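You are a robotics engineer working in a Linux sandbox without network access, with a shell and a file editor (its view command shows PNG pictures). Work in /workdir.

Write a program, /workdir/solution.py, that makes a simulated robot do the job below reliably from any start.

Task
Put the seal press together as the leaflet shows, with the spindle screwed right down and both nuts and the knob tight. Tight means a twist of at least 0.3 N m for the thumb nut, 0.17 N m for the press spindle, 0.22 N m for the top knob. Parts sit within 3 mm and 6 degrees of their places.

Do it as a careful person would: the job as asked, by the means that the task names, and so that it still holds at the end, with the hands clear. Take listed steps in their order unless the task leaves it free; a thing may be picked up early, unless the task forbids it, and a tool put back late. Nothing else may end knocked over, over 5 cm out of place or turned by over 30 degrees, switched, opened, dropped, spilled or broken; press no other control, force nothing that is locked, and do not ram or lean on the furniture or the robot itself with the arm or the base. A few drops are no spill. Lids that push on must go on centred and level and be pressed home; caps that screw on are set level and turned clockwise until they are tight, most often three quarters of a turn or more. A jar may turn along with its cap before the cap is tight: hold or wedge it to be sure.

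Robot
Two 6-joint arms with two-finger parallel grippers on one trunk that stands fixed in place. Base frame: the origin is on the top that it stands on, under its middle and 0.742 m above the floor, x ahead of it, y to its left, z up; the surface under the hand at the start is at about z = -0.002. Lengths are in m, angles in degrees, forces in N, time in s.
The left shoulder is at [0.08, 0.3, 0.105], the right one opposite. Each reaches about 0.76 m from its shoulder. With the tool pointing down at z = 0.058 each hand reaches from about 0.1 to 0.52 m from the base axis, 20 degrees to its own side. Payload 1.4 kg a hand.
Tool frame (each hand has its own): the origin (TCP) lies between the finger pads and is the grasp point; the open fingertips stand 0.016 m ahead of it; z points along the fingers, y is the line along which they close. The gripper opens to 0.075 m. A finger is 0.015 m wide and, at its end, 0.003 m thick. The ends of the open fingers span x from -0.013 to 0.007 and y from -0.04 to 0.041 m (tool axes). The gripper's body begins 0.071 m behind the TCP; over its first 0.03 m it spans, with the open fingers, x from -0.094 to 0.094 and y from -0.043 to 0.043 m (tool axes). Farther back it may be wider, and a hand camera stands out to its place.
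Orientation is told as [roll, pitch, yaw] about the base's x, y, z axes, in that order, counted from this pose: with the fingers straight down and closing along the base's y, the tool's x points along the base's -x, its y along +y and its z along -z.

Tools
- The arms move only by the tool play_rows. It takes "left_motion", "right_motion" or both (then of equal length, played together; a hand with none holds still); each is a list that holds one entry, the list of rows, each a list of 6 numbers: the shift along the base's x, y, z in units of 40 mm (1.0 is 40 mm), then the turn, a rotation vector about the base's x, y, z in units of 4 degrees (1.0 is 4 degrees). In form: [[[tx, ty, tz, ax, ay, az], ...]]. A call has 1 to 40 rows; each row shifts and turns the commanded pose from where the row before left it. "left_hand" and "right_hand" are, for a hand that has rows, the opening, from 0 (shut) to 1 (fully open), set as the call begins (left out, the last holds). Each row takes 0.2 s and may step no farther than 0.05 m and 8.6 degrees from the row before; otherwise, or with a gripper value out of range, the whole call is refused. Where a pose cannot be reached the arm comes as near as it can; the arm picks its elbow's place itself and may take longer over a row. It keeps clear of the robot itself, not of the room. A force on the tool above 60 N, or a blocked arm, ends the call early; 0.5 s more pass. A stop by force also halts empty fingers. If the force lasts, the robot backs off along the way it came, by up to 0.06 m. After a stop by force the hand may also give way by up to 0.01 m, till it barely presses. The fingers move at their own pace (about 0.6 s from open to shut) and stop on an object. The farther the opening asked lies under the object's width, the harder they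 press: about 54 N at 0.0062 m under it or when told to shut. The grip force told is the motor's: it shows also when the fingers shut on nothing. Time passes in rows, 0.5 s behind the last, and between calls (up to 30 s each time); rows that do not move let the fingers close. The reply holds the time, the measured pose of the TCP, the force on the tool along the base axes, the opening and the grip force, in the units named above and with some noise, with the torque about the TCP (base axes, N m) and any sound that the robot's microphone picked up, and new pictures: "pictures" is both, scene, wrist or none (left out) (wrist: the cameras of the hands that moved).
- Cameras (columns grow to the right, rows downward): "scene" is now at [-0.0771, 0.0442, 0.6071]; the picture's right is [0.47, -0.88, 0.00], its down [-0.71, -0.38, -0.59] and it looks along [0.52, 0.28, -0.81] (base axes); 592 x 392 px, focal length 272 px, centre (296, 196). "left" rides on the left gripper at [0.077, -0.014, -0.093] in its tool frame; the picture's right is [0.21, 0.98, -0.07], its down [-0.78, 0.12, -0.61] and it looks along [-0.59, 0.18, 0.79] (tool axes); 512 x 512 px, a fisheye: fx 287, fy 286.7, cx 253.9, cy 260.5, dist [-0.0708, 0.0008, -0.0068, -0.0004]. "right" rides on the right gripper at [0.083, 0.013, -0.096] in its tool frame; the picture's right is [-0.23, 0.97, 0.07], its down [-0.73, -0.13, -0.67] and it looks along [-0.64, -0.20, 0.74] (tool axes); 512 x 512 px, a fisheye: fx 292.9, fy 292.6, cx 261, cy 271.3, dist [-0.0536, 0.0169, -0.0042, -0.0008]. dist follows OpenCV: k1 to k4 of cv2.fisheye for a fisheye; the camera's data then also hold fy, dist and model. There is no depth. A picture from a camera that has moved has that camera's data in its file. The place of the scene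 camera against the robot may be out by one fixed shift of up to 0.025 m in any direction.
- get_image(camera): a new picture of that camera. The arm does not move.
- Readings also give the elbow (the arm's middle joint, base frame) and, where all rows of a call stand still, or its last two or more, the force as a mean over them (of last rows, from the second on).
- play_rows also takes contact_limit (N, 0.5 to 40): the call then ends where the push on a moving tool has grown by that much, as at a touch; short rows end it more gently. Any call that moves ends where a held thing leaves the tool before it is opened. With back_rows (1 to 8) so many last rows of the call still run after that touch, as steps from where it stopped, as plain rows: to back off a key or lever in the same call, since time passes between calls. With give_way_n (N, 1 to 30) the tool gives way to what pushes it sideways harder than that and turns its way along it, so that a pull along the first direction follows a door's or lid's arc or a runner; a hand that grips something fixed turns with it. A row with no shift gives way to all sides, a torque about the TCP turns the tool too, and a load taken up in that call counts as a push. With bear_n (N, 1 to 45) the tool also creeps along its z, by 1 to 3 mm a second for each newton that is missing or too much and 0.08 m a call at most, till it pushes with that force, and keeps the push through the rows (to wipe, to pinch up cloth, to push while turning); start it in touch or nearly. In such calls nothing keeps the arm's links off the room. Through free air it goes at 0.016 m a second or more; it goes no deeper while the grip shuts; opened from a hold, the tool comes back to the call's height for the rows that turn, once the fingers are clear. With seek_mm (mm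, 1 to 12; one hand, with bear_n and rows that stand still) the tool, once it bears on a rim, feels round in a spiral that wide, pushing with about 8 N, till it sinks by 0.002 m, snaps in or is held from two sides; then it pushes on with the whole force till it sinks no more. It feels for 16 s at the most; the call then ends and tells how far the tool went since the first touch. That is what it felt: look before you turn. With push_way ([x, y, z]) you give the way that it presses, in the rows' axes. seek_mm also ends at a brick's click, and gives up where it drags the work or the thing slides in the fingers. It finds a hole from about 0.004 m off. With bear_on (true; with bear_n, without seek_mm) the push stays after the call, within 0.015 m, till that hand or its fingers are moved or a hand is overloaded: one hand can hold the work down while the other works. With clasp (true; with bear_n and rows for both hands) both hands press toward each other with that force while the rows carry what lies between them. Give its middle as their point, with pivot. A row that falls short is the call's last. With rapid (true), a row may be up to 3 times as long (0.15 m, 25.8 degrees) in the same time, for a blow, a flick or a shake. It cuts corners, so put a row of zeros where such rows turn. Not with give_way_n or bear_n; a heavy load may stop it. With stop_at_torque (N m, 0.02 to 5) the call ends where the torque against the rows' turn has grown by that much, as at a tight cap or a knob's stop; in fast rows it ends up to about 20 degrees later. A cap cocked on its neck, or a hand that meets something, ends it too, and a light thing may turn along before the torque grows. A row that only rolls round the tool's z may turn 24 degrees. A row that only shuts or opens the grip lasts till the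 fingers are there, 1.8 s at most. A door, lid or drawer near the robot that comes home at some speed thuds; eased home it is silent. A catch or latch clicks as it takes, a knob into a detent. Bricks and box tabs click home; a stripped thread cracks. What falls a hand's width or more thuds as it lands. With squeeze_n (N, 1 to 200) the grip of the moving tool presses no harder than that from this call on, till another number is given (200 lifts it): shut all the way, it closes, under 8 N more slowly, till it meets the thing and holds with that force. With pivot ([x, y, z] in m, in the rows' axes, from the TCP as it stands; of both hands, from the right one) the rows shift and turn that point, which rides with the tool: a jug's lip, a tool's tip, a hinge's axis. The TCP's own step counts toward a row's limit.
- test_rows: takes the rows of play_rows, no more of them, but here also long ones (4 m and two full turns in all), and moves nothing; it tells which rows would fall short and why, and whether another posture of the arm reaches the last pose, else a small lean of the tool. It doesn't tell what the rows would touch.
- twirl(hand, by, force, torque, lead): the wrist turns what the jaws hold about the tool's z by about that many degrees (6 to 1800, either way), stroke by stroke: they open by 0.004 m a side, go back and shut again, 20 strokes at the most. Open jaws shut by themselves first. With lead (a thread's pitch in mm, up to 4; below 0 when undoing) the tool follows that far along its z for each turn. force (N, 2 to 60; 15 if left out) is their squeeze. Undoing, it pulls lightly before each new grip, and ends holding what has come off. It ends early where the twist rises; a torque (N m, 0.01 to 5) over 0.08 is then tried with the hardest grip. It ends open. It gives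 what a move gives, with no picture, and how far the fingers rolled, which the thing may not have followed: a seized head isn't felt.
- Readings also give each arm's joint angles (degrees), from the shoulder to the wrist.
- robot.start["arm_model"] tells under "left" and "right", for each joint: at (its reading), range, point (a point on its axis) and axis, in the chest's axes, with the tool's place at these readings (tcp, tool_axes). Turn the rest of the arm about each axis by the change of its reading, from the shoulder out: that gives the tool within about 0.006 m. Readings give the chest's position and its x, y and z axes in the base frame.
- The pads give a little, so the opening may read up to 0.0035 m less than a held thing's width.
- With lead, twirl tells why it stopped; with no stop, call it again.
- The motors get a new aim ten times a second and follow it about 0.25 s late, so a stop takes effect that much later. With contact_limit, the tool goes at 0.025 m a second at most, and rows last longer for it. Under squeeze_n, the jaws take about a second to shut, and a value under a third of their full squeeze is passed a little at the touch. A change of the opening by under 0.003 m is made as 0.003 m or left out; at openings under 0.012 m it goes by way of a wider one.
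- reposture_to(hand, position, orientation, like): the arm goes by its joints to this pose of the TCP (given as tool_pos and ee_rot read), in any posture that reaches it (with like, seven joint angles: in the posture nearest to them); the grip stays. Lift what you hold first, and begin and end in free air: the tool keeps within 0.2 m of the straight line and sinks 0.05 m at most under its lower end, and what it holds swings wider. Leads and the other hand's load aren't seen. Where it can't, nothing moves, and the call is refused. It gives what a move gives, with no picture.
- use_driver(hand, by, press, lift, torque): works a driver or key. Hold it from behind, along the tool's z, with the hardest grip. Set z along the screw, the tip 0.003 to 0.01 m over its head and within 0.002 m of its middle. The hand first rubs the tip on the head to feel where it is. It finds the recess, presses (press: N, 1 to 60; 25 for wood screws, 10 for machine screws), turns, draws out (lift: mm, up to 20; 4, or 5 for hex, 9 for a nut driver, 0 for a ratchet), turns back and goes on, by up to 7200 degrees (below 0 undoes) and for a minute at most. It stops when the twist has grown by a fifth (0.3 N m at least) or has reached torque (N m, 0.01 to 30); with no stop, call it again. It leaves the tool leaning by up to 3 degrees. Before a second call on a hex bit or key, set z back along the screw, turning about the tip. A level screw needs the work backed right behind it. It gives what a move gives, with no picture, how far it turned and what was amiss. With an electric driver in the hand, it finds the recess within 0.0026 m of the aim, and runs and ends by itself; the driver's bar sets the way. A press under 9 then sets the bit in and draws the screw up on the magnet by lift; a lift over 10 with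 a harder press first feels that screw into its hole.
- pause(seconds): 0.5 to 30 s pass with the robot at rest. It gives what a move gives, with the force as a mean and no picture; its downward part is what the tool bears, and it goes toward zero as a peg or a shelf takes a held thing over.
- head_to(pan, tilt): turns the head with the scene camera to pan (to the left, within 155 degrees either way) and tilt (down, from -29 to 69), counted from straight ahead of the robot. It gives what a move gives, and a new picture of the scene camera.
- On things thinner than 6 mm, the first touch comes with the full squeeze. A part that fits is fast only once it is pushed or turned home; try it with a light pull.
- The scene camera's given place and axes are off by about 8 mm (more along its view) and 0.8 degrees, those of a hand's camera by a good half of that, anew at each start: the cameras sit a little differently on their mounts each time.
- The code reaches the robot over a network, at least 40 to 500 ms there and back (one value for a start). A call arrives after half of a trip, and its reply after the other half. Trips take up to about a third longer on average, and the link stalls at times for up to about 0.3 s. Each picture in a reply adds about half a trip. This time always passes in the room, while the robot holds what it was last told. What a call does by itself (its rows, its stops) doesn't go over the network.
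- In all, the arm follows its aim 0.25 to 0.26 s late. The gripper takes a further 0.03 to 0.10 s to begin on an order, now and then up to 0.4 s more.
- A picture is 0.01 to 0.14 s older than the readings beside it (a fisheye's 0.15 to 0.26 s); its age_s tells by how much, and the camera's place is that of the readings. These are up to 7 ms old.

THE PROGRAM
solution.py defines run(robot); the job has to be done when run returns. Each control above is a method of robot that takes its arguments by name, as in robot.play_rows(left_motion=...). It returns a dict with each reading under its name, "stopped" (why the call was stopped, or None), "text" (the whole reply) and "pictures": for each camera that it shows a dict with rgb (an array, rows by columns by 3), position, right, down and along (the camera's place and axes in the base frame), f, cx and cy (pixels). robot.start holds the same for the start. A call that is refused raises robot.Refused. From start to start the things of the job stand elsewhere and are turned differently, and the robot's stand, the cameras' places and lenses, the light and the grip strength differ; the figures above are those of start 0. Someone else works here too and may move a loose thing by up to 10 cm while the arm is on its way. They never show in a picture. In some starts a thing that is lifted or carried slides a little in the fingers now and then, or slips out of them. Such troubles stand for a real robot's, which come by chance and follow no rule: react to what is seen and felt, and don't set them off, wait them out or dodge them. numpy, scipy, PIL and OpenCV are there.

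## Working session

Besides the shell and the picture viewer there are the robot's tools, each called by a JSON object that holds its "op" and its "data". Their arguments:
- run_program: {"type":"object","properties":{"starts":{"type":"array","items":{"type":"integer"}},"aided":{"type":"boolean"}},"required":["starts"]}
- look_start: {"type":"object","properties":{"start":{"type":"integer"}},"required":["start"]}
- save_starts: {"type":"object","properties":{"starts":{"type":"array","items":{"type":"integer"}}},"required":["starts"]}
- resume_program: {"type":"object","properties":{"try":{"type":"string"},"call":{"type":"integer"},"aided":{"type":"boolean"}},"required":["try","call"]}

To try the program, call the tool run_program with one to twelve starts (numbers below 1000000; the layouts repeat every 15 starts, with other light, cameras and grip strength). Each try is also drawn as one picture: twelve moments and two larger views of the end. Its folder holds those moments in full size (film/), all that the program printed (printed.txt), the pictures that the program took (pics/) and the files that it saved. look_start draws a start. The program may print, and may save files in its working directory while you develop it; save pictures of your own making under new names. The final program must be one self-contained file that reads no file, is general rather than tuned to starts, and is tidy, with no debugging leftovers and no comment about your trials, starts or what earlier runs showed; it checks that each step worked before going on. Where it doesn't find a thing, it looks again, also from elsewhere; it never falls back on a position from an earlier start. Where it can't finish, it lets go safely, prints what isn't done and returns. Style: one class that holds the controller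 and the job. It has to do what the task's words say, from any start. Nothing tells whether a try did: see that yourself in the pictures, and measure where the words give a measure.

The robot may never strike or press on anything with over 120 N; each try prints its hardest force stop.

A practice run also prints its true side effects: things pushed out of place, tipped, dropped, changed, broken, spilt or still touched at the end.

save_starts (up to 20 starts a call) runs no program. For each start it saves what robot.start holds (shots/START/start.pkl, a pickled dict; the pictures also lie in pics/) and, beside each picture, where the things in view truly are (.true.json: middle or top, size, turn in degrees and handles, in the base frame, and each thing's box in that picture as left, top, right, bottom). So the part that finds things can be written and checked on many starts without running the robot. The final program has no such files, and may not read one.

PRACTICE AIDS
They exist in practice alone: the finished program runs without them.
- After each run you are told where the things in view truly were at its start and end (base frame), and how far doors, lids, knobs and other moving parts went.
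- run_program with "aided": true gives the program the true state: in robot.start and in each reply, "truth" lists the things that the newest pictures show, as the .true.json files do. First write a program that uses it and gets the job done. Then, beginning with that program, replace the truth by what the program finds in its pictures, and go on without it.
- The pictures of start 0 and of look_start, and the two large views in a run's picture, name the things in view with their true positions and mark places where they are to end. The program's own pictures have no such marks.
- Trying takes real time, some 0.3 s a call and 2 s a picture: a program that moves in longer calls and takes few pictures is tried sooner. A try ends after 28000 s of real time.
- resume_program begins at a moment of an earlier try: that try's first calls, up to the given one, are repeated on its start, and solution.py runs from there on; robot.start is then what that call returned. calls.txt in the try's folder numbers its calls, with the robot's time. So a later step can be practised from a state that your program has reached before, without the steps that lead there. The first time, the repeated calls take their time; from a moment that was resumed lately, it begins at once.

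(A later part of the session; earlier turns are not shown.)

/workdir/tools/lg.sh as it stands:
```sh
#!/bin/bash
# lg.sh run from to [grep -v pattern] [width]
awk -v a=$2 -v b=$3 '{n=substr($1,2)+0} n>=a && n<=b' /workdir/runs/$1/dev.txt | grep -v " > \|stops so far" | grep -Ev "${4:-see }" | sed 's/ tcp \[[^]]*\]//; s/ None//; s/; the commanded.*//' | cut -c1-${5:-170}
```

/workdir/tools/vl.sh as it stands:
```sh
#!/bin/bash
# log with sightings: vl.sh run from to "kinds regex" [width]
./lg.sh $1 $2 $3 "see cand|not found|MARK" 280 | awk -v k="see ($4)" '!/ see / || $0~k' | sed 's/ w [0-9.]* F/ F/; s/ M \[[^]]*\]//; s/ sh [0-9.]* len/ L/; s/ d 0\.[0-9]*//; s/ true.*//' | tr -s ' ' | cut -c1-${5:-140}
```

```bash
cd /workdir/tools && grep -H "plate does not go on" ../runs/0{19,27}*/dev.txt | cut -c1-120; ./vl.sh 019_start45 170 235 "plate|base" | head -24
```

```text
../runs/019_start45/dev.txt:[347 509s] !!! TROUBLE the plate does not go on @ step>set_on>pass_gate
[170 267s] see base OK sc 0.90 L 685 chi 0 [-0.3 -0.2 0.4 -0. 0.1 -0.1]
[170 267s] FOUND plate True face 0 sc 0.95 col 0.78 len 762 chi 1 [244. 224. 17.] err [-0.1 -0. -0.]
[170 267s] < locate F [3.0 -0.6 1.3] [0.244 0.224 0.014] yaw 58.0 tilt 0
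[173 276s] see plate OK sc 0.85 L 864 chi 2 [2.4 -0. -1.7 0.1 -0.1 -0.2] err [0.8 1.1 -1.]
[175 279s] see plate OK sc 0.86 L 891 chi 0 [0.1 -0.1 0.4 -0. -0.1 -0.] err [0.8 1.1 -0.7]
[179 284s] < seize F [4.3 0.7 2.1] part [-51.8 141.1 -0.9] tilt [-0.2 -0.3] yaw 13.4 [0.244 0.224 0.014] yaw 58.0 tilt 0
[181 287s] see plate held OK sc 0.77 L 730 chi 1 [-0.2 0.6 0.2 0.2 0.1 -0.3] err [0.4 1.9 0.4]
[181 287s] < take F [0.3 0.3 -5.7] part [-50.8 143.3 36.] tilt [-0.6 -0.8] yaw 13.3 [0.244 0.225 0.047] yaw 58.0 tilt 1
[181 287s] < fetch F [0.3 0.3 -5.7] part [-50.8 143.3 36.] tilt [-0.6 -0.8] yaw 13.3 [0.244 0.225 0.047] yaw 58.0 tilt 1
[183 290s] see plate held OK sc 0.72 L 725 chi 0 [-0. 0.4 -0.1 0.5 -0.1 0.1] err [0.9 1.6 -0.9]
[183 290s] see base no sc 0.52 L 574 chi -1 [-0.3 0.8 0.4 0.2 0.2 -0.1]
[183 290s] < bring [0. 0. 38.8] F [-5.1 0.6 -5.4] part [-1. 0.9 107.3] tilt [-0.2 -0.5] yaw -0.2 [0.368 0.164 0.114] yaw 44.0 tilt 0
[185 293s] see plate held OK sc 0.73 L 729 chi 0 [-0. 0.1 0.1 0.3 0.1 0.] err [1.4 0.5 -0.7]
[185 293s] see base OK sc 0.60 L 561 chi 2 [-0.7 -0.5 0.6 0. 0.2 -0.3]
[187 295s] see plate held OK sc 0.72 L 729 chi 0 [0.1 0.2 -0.1 0.3 -0.1 -0.] err [0.7 0.8 -1.]
[187 295s] see base OK sc 0.59 L 557 chi 2 [-0.7 -0.5 0.2 0.1 0.1 -0.1]
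[189 299s] < hover F [0.6 0.5 -1.7] part [-0.3 0.4 99.2] tilt [0.1 -0.1] yaw -0.1 [0.369 0.164 0.107] yaw 44.0 tilt 0
[194 303s] < pass_gate [0. 0. 38.8] F [1.6 -0.5 -2.5] part [-1.9 -0.2 89.9] tilt [0.1 -0.1] yaw -0.4 [0.369 0.163 0.098] yaw 44.0 tilt 0
[196 306s] see plate held OK sc 0.72 L 725 chi 0 [-0.1 -0.1 0.3 0.1 0.2 0.1] err [0.5 0.7 -2.]
[196 306s] see base OK sc 0.60 L 586 chi 3 [-1.4 0. -1.1 0.2 0. -0.3]
[198 309s] see plate held OK sc 0.72 L 716 chi 0 [-0. 0. 0.1 0.1 0. 0.] err [-0.8 1.4 -5.6]
[198 309s] see base OK sc 0.57 L 628 chi 32 [-2.2 2.8 -5.1 0.7 0.3 -0.3]
[200 312s] < hover F [-3.2 10.5 43.9] part [-2.2 2.3 78.2] tilt [0.6 -0.3] yaw 0.5 [0.367 0.164 0.093] yaw 45.0 tilt 1
[208 322s] see plate held OK sc 0.76 L 705 chi 0 [0.1 0.2 -0.2 0.2 0.1 0.] err [-0.9 0.6 -9.]
```

```bash
cd /workdir && cat build.sh && wc -l src/*.py && cat src/45_parts.py && cat tools/opt.py
```

```text
#!/bin/bash
# build.sh [final]
cd /workdir
cat src/*.py > tmp/final.py
cat tmp/final.py tools/dev.py > tools/sol.py
if [ "$1" = final ]; then cp tmp/final.py solution.py; else cp tools/sol.py solution.py; fi
cd tools && python3 -c "import sol"
   126 src/10_geometry.py
    83 src/20_shapes.py
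   127 src/30_fit.py
    75 src/35_detect.py
   109 src/40_arm.py
    39 src/45_parts.py
   371 src/50_core.py
   201 src/60_find.py
   671 src/70_job.py
  1802 total

# ---------------------------------------------------------------- the parts (in mm, for a kit of size 1)

def part(grip, width, seat, gates, squeeze=200, pitch=0, twist=0):
    """grip: height at which it is held. seat and gates: height of its foot when it is home, and where it may catch on
    the way there. twist: what counts as tight (N m)."""
    return Record(grip=grip, width=width, seat=seat, gates=gates, squeeze=squeeze, pitch=pitch, twist=twist)


PARTS = {
    "die": part(16, 40, 16, (22,)),
    "sleeve": part(25, 25, 22, (109, 84), squeeze=20),
    "plate": part(20, 42, 42, (95, 70)),
    "bridge": part(10, 36, 84, (109,)),
    "nut": part(11, 27.2, 102, (109,), pitch=1.25, twist=0.3),
    "spindle": part(41, 31, 76, (106,), pitch=2, twist=0.17),
    "fly arm": part(8.5, 26, 127, (143, 135)),
    "knob": part(17.5, 29, 136, (143,), pitch=1.25, twist=0.22),
}
STEPS = (("die", 0), ("sleeve", -62), ("sleeve", 62), ("plate", 0), ("bridge", 0), ("nut", -62), ("nut", 62),
         ("spindle", 0), ("fly arm", 0), ("knob", 0))
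MIDDLES = {"base": 0, "block": 17.5 * MM, **{kind: PARTS[kind].grip * MM for kind in PARTS}}
KIT = ("base", "bridge", "fly arm", "plate", "block", "die", "sleeve", "sleeve", "knob", "nut", "nut", "spindle")
FACES = {"spindle": (90, 0), "sleeve": (0, 90), "knob": (0, 68, 90), "nut": (0, 90, 180), "die": (0, 90),
         "plate": (0, 90, 180), "bridge": (0, 90, 180), "fly arm": (0, 80)}  # how far it may lie tipped over
HEIGHTS = {"plate": 34, "bridge": 22.3, "fly arm": 10}  # of the long parts, at their middles
FAINT = {"spindle": 0.52, "block": 0.6, "bridge": 0.62, "plate": 0.66}  # the share of the outline that has to show, where it is low
CAPS = ("nut", "knob")  # they stay on only once their thread has caught
SPINDLE_THREAD = 12.4  # how far above its seat the spindle rests before it is screwed in
HOME_WITHIN = 0.0028
ENDS = {"plate": (-66, 66), "bridge": (-66, 66), "fly arm": (-82, 82)}
HOSTS = {"spindle": "bridge", "fly arm": "spindle", "knob": "spindle"}
SEARCH = [(0, 0)] * 2 + [(0.75 * MM * n ** 0.5 * np.cos(2.4 * n), 0.75 * MM * n ** 0.5 * np.sin(2.4 * n)) for n in range(1, 15)]



def tipped(kind, face):
    """The pose of a thing, from its middle, that has tipped over that far. Long things roll about their length."""
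    return turn(Y if kind in ROUND else X, face * DEG) @ shift(z=-MIDDLES[kind])
OPT.update(trace="locate fetch take seize put_down shove turn_over staging drag bring set_on set_right hover pass_gate push_home start_thread is_fast screw_down tighten height_on_seat let_go")
```

```bash
cd /workdir && sed -n 1,420p src/70_job.py
```

```text
    # ------------------------------------------------------------ choosing a grasp

    def grasp(self, kind, spins, tilts):
        """Poses of the tool on a part, in the part's axes. They come from its top, from its side or from its foot."""
        end = np.sign(np.cos(tilts)) * (np.abs(np.cos(tilts)) > np.cos(STEEPEST))
        height = PARTS[kind].grip * self.mm + 0.002 * np.abs(np.sin(2 * tilts)) * end - 0.003 * (end < 0)
        return shift(z=height) @ turn(Z, spins) @ turn(Y, -tilts) @ DOWN @ shift(z=-0.005 - 0.003 * np.abs(end))

    def grasps(self, kind, place):
        """The grasps that come from above on a part at that place, with level jaws, and their tilts against its axis."""
        up = place[2, :3]
        spins = heading(up) + np.arange(24) * 15 * DEG if kind in ROUND else (0, np.pi)
        spins, tilts = np.array(list(product(spins, np.arange(-24, 24) * 7.5 * DEG))).T
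        grasps = self.grasp(kind, spins, tilts)
        if kind in HEIGHTS and abs(up[1]) > 0.7:
            grasps = shift(z=HEIGHTS[kind] / 2 * self.mm) @ turn(X, -np.sign(up[1]) * np.pi / 2) @ shift(z=0.005 - MIDDLES[kind]) @ grasps
            tilts = np.full(len(tilts), np.pi / 2)
        good = (grasps[:, :3, 2] @ up < -np.cos(STEEPEST)) & (np.abs(grasps[:, :3, 1] @ up) < (0.2 if kind in ROUND else 0.72))
        return grasps[good], tilts[good]

    def span(self, thing, grasp):
        """How far apart the fingers are in that grasp."""
        return (HEIGHTS[thing.kind] if thing.kind in HEIGHTS and abs(grasp[2, 1]) > 0.7 else PARTS[thing.kind].width) * self.mm

    def rate(self, arm, tools, lifts, width, *spared):
        """A cost for each pose at which to grip or let go, coming from that far off."""
        low, high = self.posture(arm, tools), self.posture(arm, pose(position=lifts) @ tools)
        slack = np.minimum(joint_room(low), joint_room(high))
        cost = np.where(slack > 0, np.abs(low[:, 5]) + np.maximum(4 - slack / DEG, 0) / 2, np.inf)
        good = np.flatnonzero(slack > 0)
        if len(good):
            *obstacles, table = self.obstacles(arm, *spared)
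            room = room_between(*self.body(arm, [*low[good], *high[good]], width), obstacles).reshape(2, -1).min(0)
            cost[good] += np.where(room > 0, np.maximum(0.012 - room, 0) / 0.003, np.inf)
            points, radii = self.body(arm, low[good], width)
            cost[good] += np.where(room_between(points, radii + np.minimum(radii - 0.0025, 0.008), [table]) > 0, 0, np.inf)
        return cost

    def lifts(self, kind, places, grasps):
        """The way by which the hand comes and goes: along the fingers, but straight up from the spindle's block."""
        standing = (places[..., 2, 2:3] > 0.7) & (kind == "spindle")
        return np.where(standing, 0.04 * Z, 0.035 * unit(0.5 * Z - (places @ grasps)[..., :3, 2]))

    def rate_grasps(self, arm, thing, places, grasps):
        width = PARTS[thing.kind].width * self.mm + 0.014
        return self.rate(arm, places @ grasps, self.lifts(thing.kind, places, grasps), width, thing)

    def seats(self, kind, x):
        """The poses, in the base's axes, in which a part may go home."""
        centre, spins = [x * self.mm, 0], np.arange(0, 360, 15 if kind in ROUND else 90 if kind in HOSTS else 180) * DEG
        for host in self.things:
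            if host.fitted and host.kind == HOSTS.get(kind):
                place = inverse(self.place(self.base)) @ self.place(host)
                centre, spins = carry(place, Z * 0.04)[:2], spins + wrap(heading(place[:, 0]), np.pi / 2)
        return shift(*centre, PARTS[kind].seat * self.mm) @ turn(Z, spins)

    def nearest_seat(self, thing, x):
        seats = self.seats(thing.kind, x)
        return seats[norm(gap(self.spot(thing), seats)[:, 3:]).argmin()]

    def rate_seats(self, thing, seats, grasp):
        arm, part, tools = self.worker, PARTS[thing.kind], self.place(self.base) @ seats @ grasp
        cost = self.rate(arm, tools, Z * ((part.gates[0] - part.seat) * self.mm + 0.01), part.width * self.mm + 0.01, thing)
        if thing.kind in CAPS:
            return np.max([np.roll(cost, step) for step in range(9)], 0)
        return cost + 12 * norm((seats @ grasp @ arm.lens)[:, :2, 3])

    def choose_grasp(self, thing, place, x):
        """The best grasp by which the working arm can take a part at that place and also fit it, if there is one."""
        grasps, tilts = self.grasps(thing.kind, place)
        cost = self.rate_grasps(self.worker, thing, place, grasps) + np.where(np.abs(tilts) < 70 * DEG, np.abs(tilts) / (8 * DEG), np.inf)
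        seats, best, least = self.seats(thing.kind, x), None, np.inf
        while cost.min(initial=np.inf) < least:
            index = cost.argmin()
            total = cost[index] + self.rate_seats(thing, seats, grasps[index]).min()
            if total < least:
                best, least = grasps[index], total
            cost[tilts == tilts[index]] = np.inf
        return best

    # ------------------------------------------------------------ taking a part

    def reach_for(self, arm, thing, grasp):
        """Brings the open fingers round a part, by sight."""
        part, lift = PARTS[thing.kind], self.lifts(thing.kind, self.place(thing), grasp)
        self.travel(arm, self.nearest_posture(arm, shift(*lift) @ self.place(thing) @ grasp), part.width * self.mm + 0.014)
        for share in (0.9, 0.6, 0.6):
            self.settle(arm, shift(*share * lift) @ self.place(thing) @ grasp, -unit(lift))
            self.expect(thing, self.place(thing), (2, 2, 1, 0.3, 0.3, 1))
            if self.sight(thing, self.look(arm)) is False:
                raise RuntimeError(f"the {thing.kind} is not where it was")
            if share < 0.9 and norm(np.cross(unit(lift), (self.tool(arm) - self.place(thing) @ grasp)[:3, 3])) < 0.003:
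                break
        self.close_in(arm, self.place(thing) @ grasp)
        if (self.tool(arm) - self.place(thing) @ grasp)[2, 3] > 0.005:
            raise RuntimeError(f"the fingers met something at the {thing.kind}")

    def seize(self, arm, thing, grasp):
        self.reach_for(arm, thing, grasp)
        self.grip(arm, 0, PARTS[thing.kind].squeeze)
        hold, planned, pivot = inverse(self.tool(arm)) @ self.place(thing), inverse(grasp), carry(grasp, 0.008 * Z)
        rotation = (turn(Y, gap(grasp, inverse(hold))[4] * -1) @ planned)[:3, :3]
        arm.held = thing
        self.expect(thing, self.tool(arm) @ pose(rotation, carry(hold, pivot) * [1, 0, 1] - rotation @ pivot), np.zeros(6))
        self.check_grip(arm)

    def take(self, arm, thing, grasp):
        self.seize(arm, thing, grasp)
        self.move_by(arm, self.lifts(thing.kind, self.place(thing), grasp))
        self.sight_load(arm, self.look(arm))

    def holds(self, arm, thing):
        return abs(arm.width + 0.0012 - self.span(thing, inverse(self.place(thing)) @ self.tool(arm))) < 0.004

    def check_grip(self, arm):
        if not self.holds(arm, arm.held):
            raise RuntimeError(f"the {arm.held.kind} is not in the fingers")

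    def sight_load(self, arm, picture):
        """Finds how the part sits in the fingers, also if it has slid."""
        self.check_grip(arm)
        steady, slid = (0.7, 0.7, 0.7, 0.5, 0.5 if arm.held.kind in ROUND else 1.5, 0.5), (4, 1, 4, 1, 5, 1)
        for spread, strictness in ((steady, 0.8), (slid, 0.8), (steady, 0.55)):
            self.expect(arm.held, self.place(arm.held), spread)
            if self.sight(arm.held, picture, strictness) is not False:
                return
        raise RuntimeError(f"the {arm.held.kind} sits badly in the fingers")

    def let_go(self, arm, fitted, lift=0.04):
        thing, place = arm.held, self.place(arm.held)
        self.grip(arm, arm.width + 0.012)
        arm.held, thing.fitted = None, fitted
        self.expect(thing, place, (1.5, 1.5, 1.5, 1, 1, 1))
        self.move_by(arm, lift * Z)

    # ------------------------------------------------------------ getting a part to where it can be taken

    def rim(self, thing):
        return np.vstack([part.points[::8] for part in SHAPES[thing.kind]]) * self.size

    def room_for(self, arm, thing, places):
        """How far a part at each of these places would be from everything else on the table."""
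        return room_between(carry(np.array(places), self.rim(thing)), 0, self.obstacles(arm, thing)[:-1])

    def free_places(self, arm, thing, face):
        """Places near the base where an arm might lay a part down on that face, the handiest first."""
        spins, *spots = np.array(list(product(np.arange(0, 360, 30) * DEG, *[np.arange(-0.3, 0.31, 0.025)] * 2))).T
        places = self.resting(thing.kind, face, self.middle(self.base) + np.c_[(*spots, 0 * spins)], spins)
        working, own = (norm(places[:, :2, 3] - side.foot[:2]) for side in (self.worker, arm))
        good = (np.hypot(*spots) < 0.32) & (np.abs(working - 0.33) < 0.14) & (own < 0.52) & (places[:, 0, 3] > 0.08)
        room = self.room_for(arm, thing, places[good])
        cost = np.abs(working - 0.33)[good] + 0.3 * norm(places[good, :3, 3] - self.middle(thing)) - 10 * room
        return places[good][np.argsort(np.where(room > 0.012, cost, np.inf))[:min(np.count_nonzero(room > 0.012), 200)]]

    @staticmethod
    def release(places, grasp):
        """Where to let go of a part for it to come to rest at these places: a little askew, if the hand leans too far."""
        tools = places @ grasp
        lean = np.arctan2(tools[..., 2, 0], -tools[..., 2, 2])
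        return shift(z=0.003) @ tools @ turn(Y, np.clip(np.clip(lean, -39 * DEG, 39 * DEG) - lean, -14 * DEG, 14 * DEG)) @ inverse(grasp)

    def places_for(self, arm, thing, places, grasp):
        """Those of the places at which that grasp can let go from above, the best first."""
        places = places @ turn(Z, -heading(grasp[:, 2]) * (thing.kind in ROUND))
        places = places[(self.release(places, grasp) @ grasp)[:, 2, 2] < -np.cos(STEEPEST)]
        cost = self.rate_grasps(arm, thing, self.release(places, grasp), grasp) + np.arange(len(places)) / 50
        return places[np.argsort(cost)[:np.isfinite(cost).sum()]]

    def put_down(self, arm, place):
        thing = arm.held
        spot = inverse(self.place(self.base)) @ self.release(place, self.hold(arm))
        self.travel(arm, self.nearest_posture(arm, self.hand_for(arm, shift(z=0.025) @ spot)))
        self.hover(arm, shift(z=0.006) @ spot, 0.005, 0)
        self.sink(arm, spot[2, 3] - 0.011)
        self.let_go(arm, False)
        self.expect(thing, place, (4, 4, 1, 1, 1, 4))

    def staging(self, thing, x):
        """An arm, a grasp and a place on the table that bring a part nearer to being taken for fitting, if there are any."""
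        def fits(goal):
            return self.choose_grasp(thing, goal, x) is not None

        def stands_up(goal):
            holds, leans = self.grasps(thing.kind, goal)
            return self.rate_grasps(self.worker, thing, goal, holds[np.abs(leans) < 55 * DEG]).min() < 2
        place = self.place(thing)
        grasps, tilts = self.grasps(thing.kind, place)
        quarters = 1 - round(place[2, 2])
        aims = [(0, fits), (90, stands_up), (90, lambda goal: True)][:1 + quarters]
        if thing.kind == "spindle":
            aims = [(90, fits)]
        elif quarters and thing.kind not in ROUND:
            aims = [(FACES[thing.kind][min(quarters, len(FACES[thing.kind]) - 1)], lambda goal: self.turning(thing, goal))]
        for (face, serves), arm in product(aims, (self.worker, self.other(self.worker))):
            cost = self.rate_grasps(arm, thing, place, grasps) + np.arccos(-0.999 * (place @ grasps)[:, 2, 2]) / (15 * DEG)
            cost[np.abs(np.abs(tilts) - face * DEG) > 55 * DEG] = np.inf
            places = self.free_places(arm, thing, face)
            for index in np.argsort(cost)[:min(np.isfinite(cost).sum(), 8)]:
                for goal in filter(serves, self.places_for(arm, thing, places, grasps[index])[:30 if face else 6]):
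                    return arm, grasps[index], goal
        return None

    def turning(self, thing, place):
        """How the working arm can get a long part from its side or its back onto its foot, if there is room for it: poses
        of the tool for a light grip, in which the part swivels, and then for a firm one."""
        arm, kind, options = self.worker, thing.kind, []
        if kind in ROUND or place[2, 2] > 0.5 or abs(place[2, 0]) > 0.12:
            return None
        if place[2, 2] > -0.5:  # tilted over its lower edge
            edge = shift(y=-np.sign(place[2, 1]) * PARTS[kind].width / 2 * self.mm)
            places = place @ edge @ turn(X, -np.sign(place[2, 1]) * np.linspace(0, np.arccos(place[2, 2]) - 37 * DEG, 6)) @ inverse(edge)
            options = [(places[:1] @ grasp, places @ grasp, places) for grasp in self.grasps(kind, place)[0]]
        else:  # raised by one end, swung through and laid down end over end
            middle, arc = carry(place, Z * MIDDLES[kind] * self.size), np.linspace(0, np.pi / 2, 7)
            rest = self.mean[self.table_slot][0] + MIDDLES[kind] * self.size + 0.003 - middle[2]
            along, up = np.r_[60, 60, 78 - 138 * np.sin(arc)] * self.mm, np.r_[0, rest + 160 * self.mm * np.cos([0, *arc])]
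            for end, spin, lean in product((0, np.pi), (0, np.pi), np.arange(-22, 78, 11)):
                frame = shift(*middle) @ turn(Z, heading(place[:, 0]) + end)
                leans = np.clip(np.r_[lean, lean, [lean - 55] * 7], -30 - 250 * up, 30 + 250 * up) * DEG
                tools = frame @ shift(along, 0, up) @ turn(Y, leans) @ turn(Z, spin) @ DOWN @ shift(z=-0.006)
                places = frame @ shift(along, 0, up)[2:] @ turn(Y, np.minimum(np.pi / 2 - arc, 55 * DEG)) @ shift(0.06, 0, -MIDDLES[kind])
                options.append((tools[:2], tools[2:], places))
        light, firm, places = map(np.array, zip(*options))
        tools = np.concatenate([light, firm], 1)
        cost = self.rate(arm, np.vstack(tools), 0.005 * Z, self.span(thing, inverse(place) @ tools[0, 0]) + 0.004, thing)
        cost = cost.reshape(len(tools), -1).max(1) + self.rate_grasps(arm, thing, place, inverse(place) @ tools[:, 0]) + 3 * tools[:, 0, 2, 2]
        for index in np.argsort(cost)[:np.isfinite(cost).sum()]:
            if self.room_for(arm, thing, places[index]).min() > 0:
                return light[index], firm[index]
        return None

    def turn_over(self, thing, legs):
        arm = self.worker
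        self.reach_for(arm, thing, inverse(self.place(thing)) @ legs[0][0])
        aside = shift(*(self.tool(arm) - legs[0][0])[:2, 3])
        for squeeze, tools in zip((14, 40), legs):
            self.grip(arm, 0, squeeze)
            self.glide(arm, spread_rows([arm.aim, *(self.nearest_posture(arm, tool) for tool in aside @ tools)], 0.3), rows=3)
        self.grip(arm, arm.width + 0.008)
        self.move_by(arm, -0.035 * self.tool(arm)[:3, 2])
        self.lose(thing, self.place(thing))

    def slides(self, arm, thing, moves):
        """Those of the moves (a shift and a swing) for which there is room on the table, each with its number and its
        course. Those come first that leave the part easiest to take, and not where it has lain before."""
        place, centre, shares, options = self.place(thing), shift(*self.middle(thing)), np.linspace(0, 1, 6), []
        grasps = self.grasps(thing.kind, place)[0]
        grasps = grasps[::5] if len(grasps) > 100 else grasps
        for index, (way, swing) in enumerate(moves):
            course = pose(position=np.outer(shares, way)) @ centre @ turn(Z, shares * swing) @ inverse(centre)
            places = course @ place
            room = self.room_for(arm, thing, places)
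            if room.min() > min(room[0], 0.003) - 0.003:
                ease = min(self.rate_grasps(arm, thing, places[-1], grasps).min(), 10)
                reaches = norm((places[-1] @ grasps @ inverse(HAND))[:, :2, 3] - arm.foot[:2])
                strain = 60 * max(reaches.min() - 0.38, 0.3 - reaches.mean(), 0)
                tried = sum(norm(spot - self.middle(thing) - way) < 0.025 for spot in thing.trail)
                options.append((ease + strain + 2 * tried + 20 * norm(way) + 0.9 * abs(swing), index, course))
        return [option[1:] for option in sorted(options)]

    def compass(self):
        return (self.place(self.base) @ turn(Z, np.arange(12) * 30 * DEG))[:, :3, 0]

    def drag(self, thing):
        """Draws a long part by one of its ends to a better place, and tells whether that could be done."""
        arm, place = self.arm_for(self.middle(thing)), self.place(thing)
        tools = np.vstack([place @ shift(end * self.mm) @ self.grasps(thing.kind, place)[0] for end in ENDS[thing.kind]])
        tools, opening = shift(z=0.003) @ tools, PARTS[thing.kind].width * self.mm + 0.02
        moves = [(length * way, swing) for way, length, swing in product(self.compass(), (0.04, 0.1), (0, -0.6, 0.6))]
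        for index, course in self.slides(arm, thing, [(0 * X, 0), *moves]):
            if index == 0:
                break
            cost = sum(self.rate(arm, motion @ tools, 0.04 * Z, opening, thing) for motion in course[[0, 3, 5]])
            if np.isfinite(cost).any():
                first, *onward = course @ tools[(cost + 8 * tools[:, 2, 2]).argmin()]
                self.travel(arm, self.posture(arm, shift(z=0.04) @ first), opening)
                self.close_in(arm, first)
                self.grip(arm, 0, 30)
                for tool in onward:
                    self.close_in(arm, tool)
                self.grip(arm, opening)
                self.move_by(arm, 0.04 * Z)
                self.expect(thing, course[-1] @ place, (6, 6, 1, 1, 1, 6))
                return True
        return False

    def shoves(self, arm, thing):
        """Points at which to push a part and how far, the best first."""
        place = self.place(thing)
        level = turn(Z, heading(place[:, 0]))[:3]
        if thing.kind in ROUND:
            pushes = [(0, length * way) for way, length in product(self.compass(), (0.04, 0.1))]
        else:
            pushes = [(end, length * level[:, axis]) for end, axis in ((-1, 1), (1, 1), (0, 1), (0, 0))
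                      for length in (-0.06, -0.04, 0.04, 0.06)]
        for index, _ in self.slides(arm, thing, [(push / (1 + abs(end)), end * push @ level[:, 1] / 0.09) for end, push in pushes]):
            end, push = pushes[index]
            point = self.middle(thing) + 0.045 * end * place[:3, 0]
            yield point + ((carry(place, self.rim(thing)) - point) @ unit(push)).min() * unit(push), push

    def shove(self, thing):
        """Pushes a part over the table, with the fingers as a fork, to where it is easier to take."""
        veers, tilts, rolls, backs, heights = np.array(list(product(
            np.array([-120, -60, -25, 0, 25, 60, 120]) * DEG, np.array([8, 22, 35, 45, 55]) * DEG, np.arange(4) * np.pi / 2,
            (0.012, 0.02, 0.03, 0.045), (0.009, 0.02)[:1 + (self.middle(thing)[2] > 0.019)]))).T
        for arm in sorted(self.arms, key=lambda arm: arm is not self.arm_for(self.middle(thing))):
            for point, push in self.shoves(arm, thing):
                tips, leans = point - backs[:, None] * unit(push), heading(point - arm.foot) + veers
                tools = (shift(*tips[:, :2].T, self.mean[self.table_slot][0] + heights) @ turn(Z, leans) @ turn(Y, -tilts)
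                         @ turn(Z, heading(push) + rolls - leans) @ DOWN @ shift(z=-0.014))
                pushes = push + backs[:, None] * unit(push)
                cost = self.rate(arm, tools, 0.045 * Z, FORK) + 3 * tilts + 2 * np.abs(np.sin(rolls)) + 100 * heights + 30 * backs
                for share in (0.5, 1):
                    good = np.isfinite(cost)
                    cost[good] += self.rate(arm, tools[good], share * pushes[good], FORK, thing) if good.any() else 0
                if np.isfinite(cost).any():
                    tool, push = tools[cost.argmin()], pushes[cost.argmin()]
                    self.travel(arm, self.posture(arm, shift(z=0.045) @ tool), FORK)
                    self.close_in(arm, tool)
                    self.close_in(arm, shift(*push) @ tool)
                    return self.move_by(arm, 0.045 * Z)
        raise RuntimeError(f"the {thing.kind} is out of reach")

    def fetch(self, thing, x):
        """Takes a part into the working hand so that it can be fitted, and gives the grasp that was meant."""
        for _ in range(8):
            self.locate(thing)
            thing.trail.append(self.middle(thing))
            grasp = self.choose_grasp(thing, self.place(thing), x)
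            if grasp is not None:
                self.take(self.worker, thing, grasp)
                return grasp
            if legs := self.turning(thing, self.place(thing)):
                self.turn_over(thing, legs)
            elif move := self.staging(thing, x):
                arm, grasp, goal = move
                self.train(arm)
                self.sight_all(self.view(arm, self.middle(thing), 0.09))
                self.take(arm, thing, grasp)
                self.put_down(arm, goal)
                thing.upended = False
            elif thing.kind in ROUND or not self.drag(thing):
                self.shove(thing)
        raise RuntimeError(f"the {thing.kind} can't be taken")

    # ------------------------------------------------------------ fitting a part

    def hold(self, arm):
        """The pose of the tool in the axes of what it holds."""
        return inverse(self.place(arm.held)) @ self.tool(arm)

    def hand_for(self, arm, spot):
        """The pose of the tool that puts what it holds at a pose given in the base's axes."""
        return self.place(self.base) @ spot @ self.hold(arm)

    def spot(self, thing):
        return inverse(self.place(self.base)) @ self.place(thing)

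    def inspect(self, arm):
        picture = self.look(arm)
        self.sight_load(arm, picture)
        self.sight_all(picture, 0.22)

    def hover(self, arm, spot, tolerance, looks):
        """Brings the held part to a pose given in the base's axes."""
        for attempt in range(looks + 2):
            self.settle(arm, self.hand_for(arm, spot))
            if attempt < looks:
                self.inspect(arm)
            miss = gap(spot, self.spot(arm.held))
            if norm(miss[:2]) + (0 if arm.held.kind in ROUND else 0.03 * abs(miss[5])) < tolerance * (1 + attempt / 4):
                break
        arm.friction = self.reply[arm.hand + "_force"][2]

    def push(self, arm):
        """How hard the hand presses down, beyond what it read in free air."""
        return self.reply[arm.hand + "_force"][2] - arm.friction

    def lower(self, arm, height, stride=0.08):
        """Aims the held part straight at a height over the base's foot, and tells how far it stays above that."""
        aim = self.tool(arm, arm.aim)
        lead = aim[2, 3] - self.tool(arm)[2, 3]
        self.follow(arm, self.line(arm, shift(z=height - self.spot(arm.held)[2, 3] - lead) @ aim, stride))
        self.check_grip(arm)
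        return self.spot(arm.held)[2, 3] - height

    def sink(self, arm, goal, step=0.002):
        """Lowers the held part step by step to a height, and tells whether nothing held it up."""
        start = self.spot(arm.held)[2, 3]
        heights = np.linspace(start, goal, max(int((start - goal) / step), 0) + 2)[1:]
        return all(self.lower(arm, height, 25 * step) < 0.003 and self.push(arm) < 6 for height in heights)

    def stir(self, arm, twist):
        """Moves the held part round in a small circle and to and fro about its axis."""
        phase = np.linspace(0, 2 * np.pi, 10)[1:]
        size = np.r_[np.ones(8), 0] * 0.8 * MM
        centre = shift(*self.middle(arm.held))
        moves = shift(size * np.cos(phase), size * np.sin(phase)) @ centre @ turn(Z, twist * np.sin(phase)) @ inverse(centre)
        self.follow(arm, self.posture(arm, moves @ self.tool(arm, arm.aim)))

    def pass_gate(self, arm, seat, gate):
        """Gets the held part past a rim at that height, by light taps round where the cameras show it.
        Gives the seat as it was felt."""
        for attempt, offset in enumerate(SEARCH):
            self.hover(arm, shift(*offset, gate + 0.004 - seat[2, 3]) @ seat, 0.7 * MM, (2, 1, 0, 0)[attempt % 4])
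            self.sink(arm, gate - 0.005)
            if self.spot(arm.held)[2, 3] > gate - 0.003:
                self.stir(arm, 8 * DEG if arm.held.kind == "fly arm" else DEG)
                self.sink(arm, gate - 0.005)
            if self.spot(arm.held)[2, 3] < gate - 0.003:
                return shift(*offset) @ seat
            self.lower(arm, gate + 0.004)
            arm.aim = arm.joints
        raise RuntimeError(f"the {arm.held.kind} does not go on")

    def push_home(self, arm, seat):
        """Lowers the held part as far as it goes. Where it binds, it is stirred and centred anew in turn."""
        for attempt in range(7):
            if self.sink(arm, seat[2, 3] + 0.003, 0.005):
```

```bash
cd /workdir && sed -n 420,680p src/70_job.py
```

```text
            if self.sink(arm, seat[2, 3] + 0.003, 0.005):
                self.sink(arm, seat[2, 3] - 0.005)
            height = (self.spot(arm.held) - seat)[2, 3]
            if height < 0.002 + attempt * 0.4 * MM:
                return
            if attempt % 2:
                self.hover(arm, shift(z=height + 0.002) @ seat, 0.7 * MM, 1)
            else:
                self.stir(arm, DEG)

    def bring(self, thing, x, grasp):
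        """Carries the held part over its seat, and gives that seat."""
        arm, part, seats = self.worker, PARTS[thing.kind], self.seats(thing.kind, x)
        seat = seats[np.minimum(self.rate_seats(thing, seats, self.hold(arm)), self.rate_seats(thing, seats, grasp) + 10).argmin()]
        above = shift(z=(part.gates[0] - part.seat) * self.mm + 0.012) @ seat
        self.travel(arm, self.nearest_posture(arm, self.hand_for(arm, above)))
        self.inspect(arm)
        return seat

    def set_on(self, thing, seat):
        """Threads the held part on from where it is, and lets go of it."""
        arm = self.worker
        gates = [gate * self.mm for gate in PARTS[thing.kind].gates if gate * self.mm < self.spot(thing)[2, 3] + 0.003]
        if thing.kind in CAPS:
            self.start_thread(arm, seat, PARTS[thing.kind].gates[0] * self.mm)
        else:
            for gate in gates:
                seat = self.pass_gate(arm, seat, gate)
            self.push_home(arm, shift(z=SPINDLE_THREAD * self.mm * (thing.kind == "spindle")) @ seat)
        self.let_go(arm, True, 0.03)

    def set_right(self, thing, x):
        """Takes hold again of a part that has stuck on its way home."""
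        grasp = self.choose_grasp(thing, self.place(thing), x)
        if grasp is None:
            raise RuntimeError(f"the {thing.kind} does not sit home")
        self.seize(self.worker, thing, grasp)
        self.inspect(self.worker)
        self.set_on(thing, self.nearest_seat(thing, x))

    # ------------------------------------------------------------ screwing

    def arc(self, arm, thing, tool, angles):
        """Postures that turn a pose of the tool about a part's axis, and follow its thread."""
        centre = shift(*self.place(thing)[:3, 3])
        lead = shift(z=angles * PARTS[thing.kind].pitch * MM / (2 * np.pi))
        return self.posture(arm, lead @ centre @ turn(Z, angles) @ inverse(centre) @ tool)

    def sweep(self, arm, thing, tool, margin=1):
        """The angles, falling, through which that pose of the tool can be turned about a part, with so many mm and degrees to spare."""
        angles = np.arange(48, -49, -1) * 5 * DEG
        postures = self.arc(arm, thing, tool, angles)
        room = room_between(*self.body(arm, postures, PARTS[thing.kind].width * self.mm + 0.012), self.obstacles(arm, thing))
        bad = (joint_room(postures) < margin * DEG) | (room < margin * MM) | (norm(np.gradient(postures, axis=0)) > 15 * DEG)
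        run = np.cumsum(bad)
        return angles[(run == run[48]) & ~bad & ~bad[48]]

    def stroke(self, arm, thing, tool, angles, stride=1.7, **options):
        return self.follow(arm, spread_rows([arm.aim, *self.arc(arm, thing, tool, angles)], stride), rapid=True, **options)

    def is_fast(self, arm):
        """Pulls lightly on the held part, which comes up if it is loose."""
        rest = self.spot(arm.held)[2, 3]
        for lift in np.arange(1, 11, 1.5) * MM:
            if self.lower(arm, rest + lift) < -0.005 or self.push(arm) < -12:
                self.lower(arm, rest)
                return True
        return False

    def start_thread(self, arm, seat, gate):
        """Sets the held part on its thread and turns it till a light pull shows that it has caught."""
        thing = arm.held
        for offset in SEARCH[:5]:
            self.hover(arm, shift(*offset, gate + 0.004 - seat[2, 3]) @ seat, 0.7 * MM, 2)
            self.sink(arm, seat[2, 3])
            tool = self.tool(arm, arm.aim)
            angles = max(self.sweep(arm, thing, tool), self.sweep(arm, thing, tool, -2)[:-3], key=lambda angles: np.sum(angles < 0))
            angles = np.r_[0, angles[angles < 0]]
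            self.stroke(arm, thing, tool, angles, 1, stop_at_torque=0.25)
            if self.is_fast(arm):
                return
            self.stroke(arm, thing, shift(z=0.012) @ tool, angles[::-1])
            arm.aim = arm.joints
        thing.upended = thing.fallen  # it looks much the same upside down
        raise RuntimeError(f"the {thing.kind} does not catch its thread")

    def screw_down(self, thing, x):
        """Turns a part that sits on its thread, stroke by stroke, till it is tight."""
        arm, part, seat = self.worker, PARTS[thing.kind], self.place(self.base) @ self.seats(thing.kind, x)[0]
        self.expect(thing, shift(z=0.014) @ seat, np.zeros(6))
        upright = shift(*seat[:3, 3]) @ turn(Z, heading(seat[:3, 3] - arm.foot))
        spins, tilts = np.array(list(product((0, -70, 70), (0, 6, 12, 18, 24, 30)))).T * DEG
        options = [(tool, self.sweep(arm, thing, tool), tilt) for tool, tilt in zip(upright @ self.grasp(thing.kind, spins, tilts), tilts)]
        tool, angles, _ = max(options, key=lambda option: len(option[1]) - option[2] / (2 * DEG))
        if len(angles) < 4:
            raise RuntimeError(f"there is no room to turn the {thing.kind}")
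        opening, now, drags, tight = part.width * self.mm + 0.012, 0, [0.05], False
        self.travel(arm, self.nearest_posture(arm, tool @ shift(z=-0.04)), opening)
        self.settle(arm, tool @ shift(z=-0.025), tool[:3, 2])
        self.close_in(arm, tool)
        for _ in range(int(9 * 2 * np.pi / np.ptp(angles))):
            self.stroke(arm, thing, tool, angles[angles >= now][::-1])
            arm.aim = arm.joints
            self.grip(arm, 0, 25)
            if not self.holds(arm, thing):
                self.lose(thing, seat @ shift(y=0.03))
                raise RuntimeError(f"the {thing.kind} is not on its thread")
            start = heading(self.tool(arm)[:, 1])
            free = self.stroke(arm, thing, shift(z=-MM) @ tool, angles, stop_at_torque=0.2)
            drags += [self.twist(arm)] * free
            self.grip(arm, opening)
            now = angles[0] - max(wrap(start - heading(self.tool(arm)[:, 1]) - 3) + 3, 0)
            if not free:
                now, tight = self.tighten(thing, tool, now, angles, np.median(drags) + part.twist)
            if tight:
                return self.move_by(arm, -0.035 * self.tool(arm)[:3, 2])
        raise RuntimeError(f"the {thing.kind} does not get tight")

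    def twist(self, arm):
        return self.reply[arm.hand + "_ft_torque"][2]

    def tighten(self, thing, tool, now, angles, needed):
        """Turns on in small steps with the hardest grip, till the twist is well over what is needed or the pads slip.
        Tells the angle reached and whether the part is tight."""
        arm, start, twists = self.worker, min(angles[0], angles.mean() + 25 * DEG), []
        self.stroke(arm, thing, tool, np.linspace(now, start, 12))
        arm.aim = arm.joints
        self.grip(arm, 0)
        for now in angles[angles < start][:14]:
            self.follow(arm, self.arc(arm, thing, tool, np.array([now])))
            twists.append(self.twist(arm) - needed)
            if np.count_nonzero(np.array(twists) > 0.25) > 1 or twists[-1] > 0.4:
                break
        self.grip(arm, arm.width + 0.013)
        return now, max(twists) > 0.08

    def find_square(self):
        """Learns how the square of the spindle has come to stand."""
        spindle, vote = self.kit[KIT.index("spindle")], 0
        for roll in (-60, -20, 20, 60):
            picture = self.view(self.worker, self.middle(spindle), 0.05, roll * DEG, 15 * DEG)
            self.sight_all(picture)
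            vote += square_vote(picture, rescaled(inverse(self.camera(picture)) @ self.place(spindle), 1 / self.size))
        self.expect(spindle, self.place(spindle) @ turn(Z, np.angle(vote) / 4), (0.3, 0.3, 0.5, 0.2, 0.2, 0))

    # ------------------------------------------------------------ the job

    def lose(self, thing, place):
        """A part may have fallen from that place: it is to be looked for down there."""
        thing.fitted, thing.found, thing.upended, thing.fallen = False, False, False, True
        middle = carry(place, [Z * MIDDLES[thing.kind]])
        self.expect(thing, self.resting(thing.kind, FACES[thing.kind][0], middle, heading(place[:, 0]))[0], np.zeros(6))

    def suppose(self, thing, seat, height):
        self.expect(thing, self.place(self.base) @ shift(z=height) @ seat, (1, 1, 2, 1, 1, 1.5))

    def sight_on_seat(self, thing, seat, picture):
        """Looks for a part's outline and paint at every height over its seat, and tells whether it is there."""
        part, paint, likeness = PARTS[thing.kind], SHAPES[thing.kind][0].paint, {}
        maps, probes = paint_maps(picture, self.unexplained(picture)[1], 120), {paint: top_points(SHAPES[thing.kind], 0.2, 48)[paint]}
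        for height in np.arange(0, part.gates[0] - part.seat + 3, 4) * self.mm:
            self.suppose(thing, seat, height)
            fit = self.trace(thing, picture)
            if fit and fit.score > 0.55 and paint_shares(picture, maps, probes, fit.frame[None]) > 0.2:
                likeness[height] = fit.score + 0.05 * (height == 0)
        self.suppose(thing, seat, max(likeness, key=likeness.get, default=0))
        return bool(likeness and self.sight(thing, picture))

    def height_on_seat(self, thing, x):
        """How far above its seat the cameras show a part to sit, or None if it isn't on there."""
        if thing.rest is None:
            self.lose(thing, self.place(self.base) @ self.seats(thing.kind, x)[0])
        seat, heights = self.nearest_seat(thing, x), []
        *aside, height = (self.spot(thing) - seat)[:3, 3]
        if norm(aside) > 0.02:
            return None
        thing.fitted = thing.found = True
        for roll in (0, 60, -60):
            self.suppose(thing, seat, max(height, 0, *heights))
            picture = self.view(self.worker, self.middle(thing), 0.05, roll * DEG, 15 * DEG)
            self.sight(self.base, picture)
            if self.sight_on_seat(thing, seat, picture):
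                heights.append((self.spot(thing) - seat)[2, 3])
                if heights[-1] < HOME_WITHIN:
                    return heights[-1]
        if not heights:
            return self.lose(thing, self.place(self.base) @ seat @ shift(y=0.03))
        self.suppose(thing, seat, np.median(heights))
        return np.median(heights)

    def recover(self):
        """Frees the hands after any trouble: lays down what they hold, and lifts them."""
        for arm in self.arms:
            thing, arm.aim = arm.held, arm.joints
            if thing and arm.width > 0.008:
                with suppress(RuntimeError):
                    spot, grasp = self.spot(thing), self.hold(arm)
                    self.close_in(arm, shift(z=max(0.12 * self.size * (norm(spot[:2, 3]) < 0.08) - spot[2, 3], 0.02)) @ self.tool(arm))
                    for face in FACES[thing.kind]:
                        for place in self.places_for(arm, thing, self.free_places(arm, thing, face), grasp)[:1] if arm.held else ():
                            self.put_down(arm, place)
            if arm.held:
                place, arm.held = self.place(thing), None
                self.lose(thing, place)
            if thing and not thing.found or self.clearance(arm, [arm.joints], self.obstacles(arm))[0] < 0.015:
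                with suppress(RuntimeError):
                    self.grip(arm, arm.width + 0.012)
                    self.close_in(arm, shift(z=0.04) @ self.tool(arm))

    def step(self, kind, x):
        """Fits one part. Each round begins with a look at its seat, and does what is still missing."""
        thing = min((thing for thing in self.kit if thing.kind == kind and not thing.fitted),
                    key=lambda thing: 1 if thing.rest is None else norm(self.middle(thing) - self.middle(self.base)))
        loose = bool(PARTS[kind].pitch)
        for _ in range(14):
            try:
                height = self.height_on_seat(thing, x)
                if height is None:
                    if kind == "fly arm":
                        self.find_square()
                    loose = bool(PARTS[kind].pitch)
                    grasp = self.fetch(thing, x)
                    self.set_on(thing, self.bring(thing, x, grasp))
                elif height < HOME_WITHIN and not loose:
                    return
                elif PARTS[kind].pitch:
                    self.screw_down(thing, x)
                    loose = False
                else:
                    self.set_right(thing, x)
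            except (RuntimeError, ValueError) as trouble:
                print(f"Trouble: {trouble}.")
                self.recover()
        raise RuntimeError(f"the {kind} could not be fitted")

    def work(self):
        try:
            if self.worker is None:
                self.survey()
            for step in STEPS[len(self.done):]:
                self.step(*step)
                self.done.append(step)
            print("The seal press is put together.")
        except (RuntimeError, ValueError) as trouble:
            print(f"Stopped: {trouble}. Not fitted:", ", ".join(kind for kind, _ in STEPS[len(self.done):]))
        for arm in self.arms:
            with suppress(RuntimeError):
                self.park(arm)


def run(robot):
    SealPress(robot).work()
```

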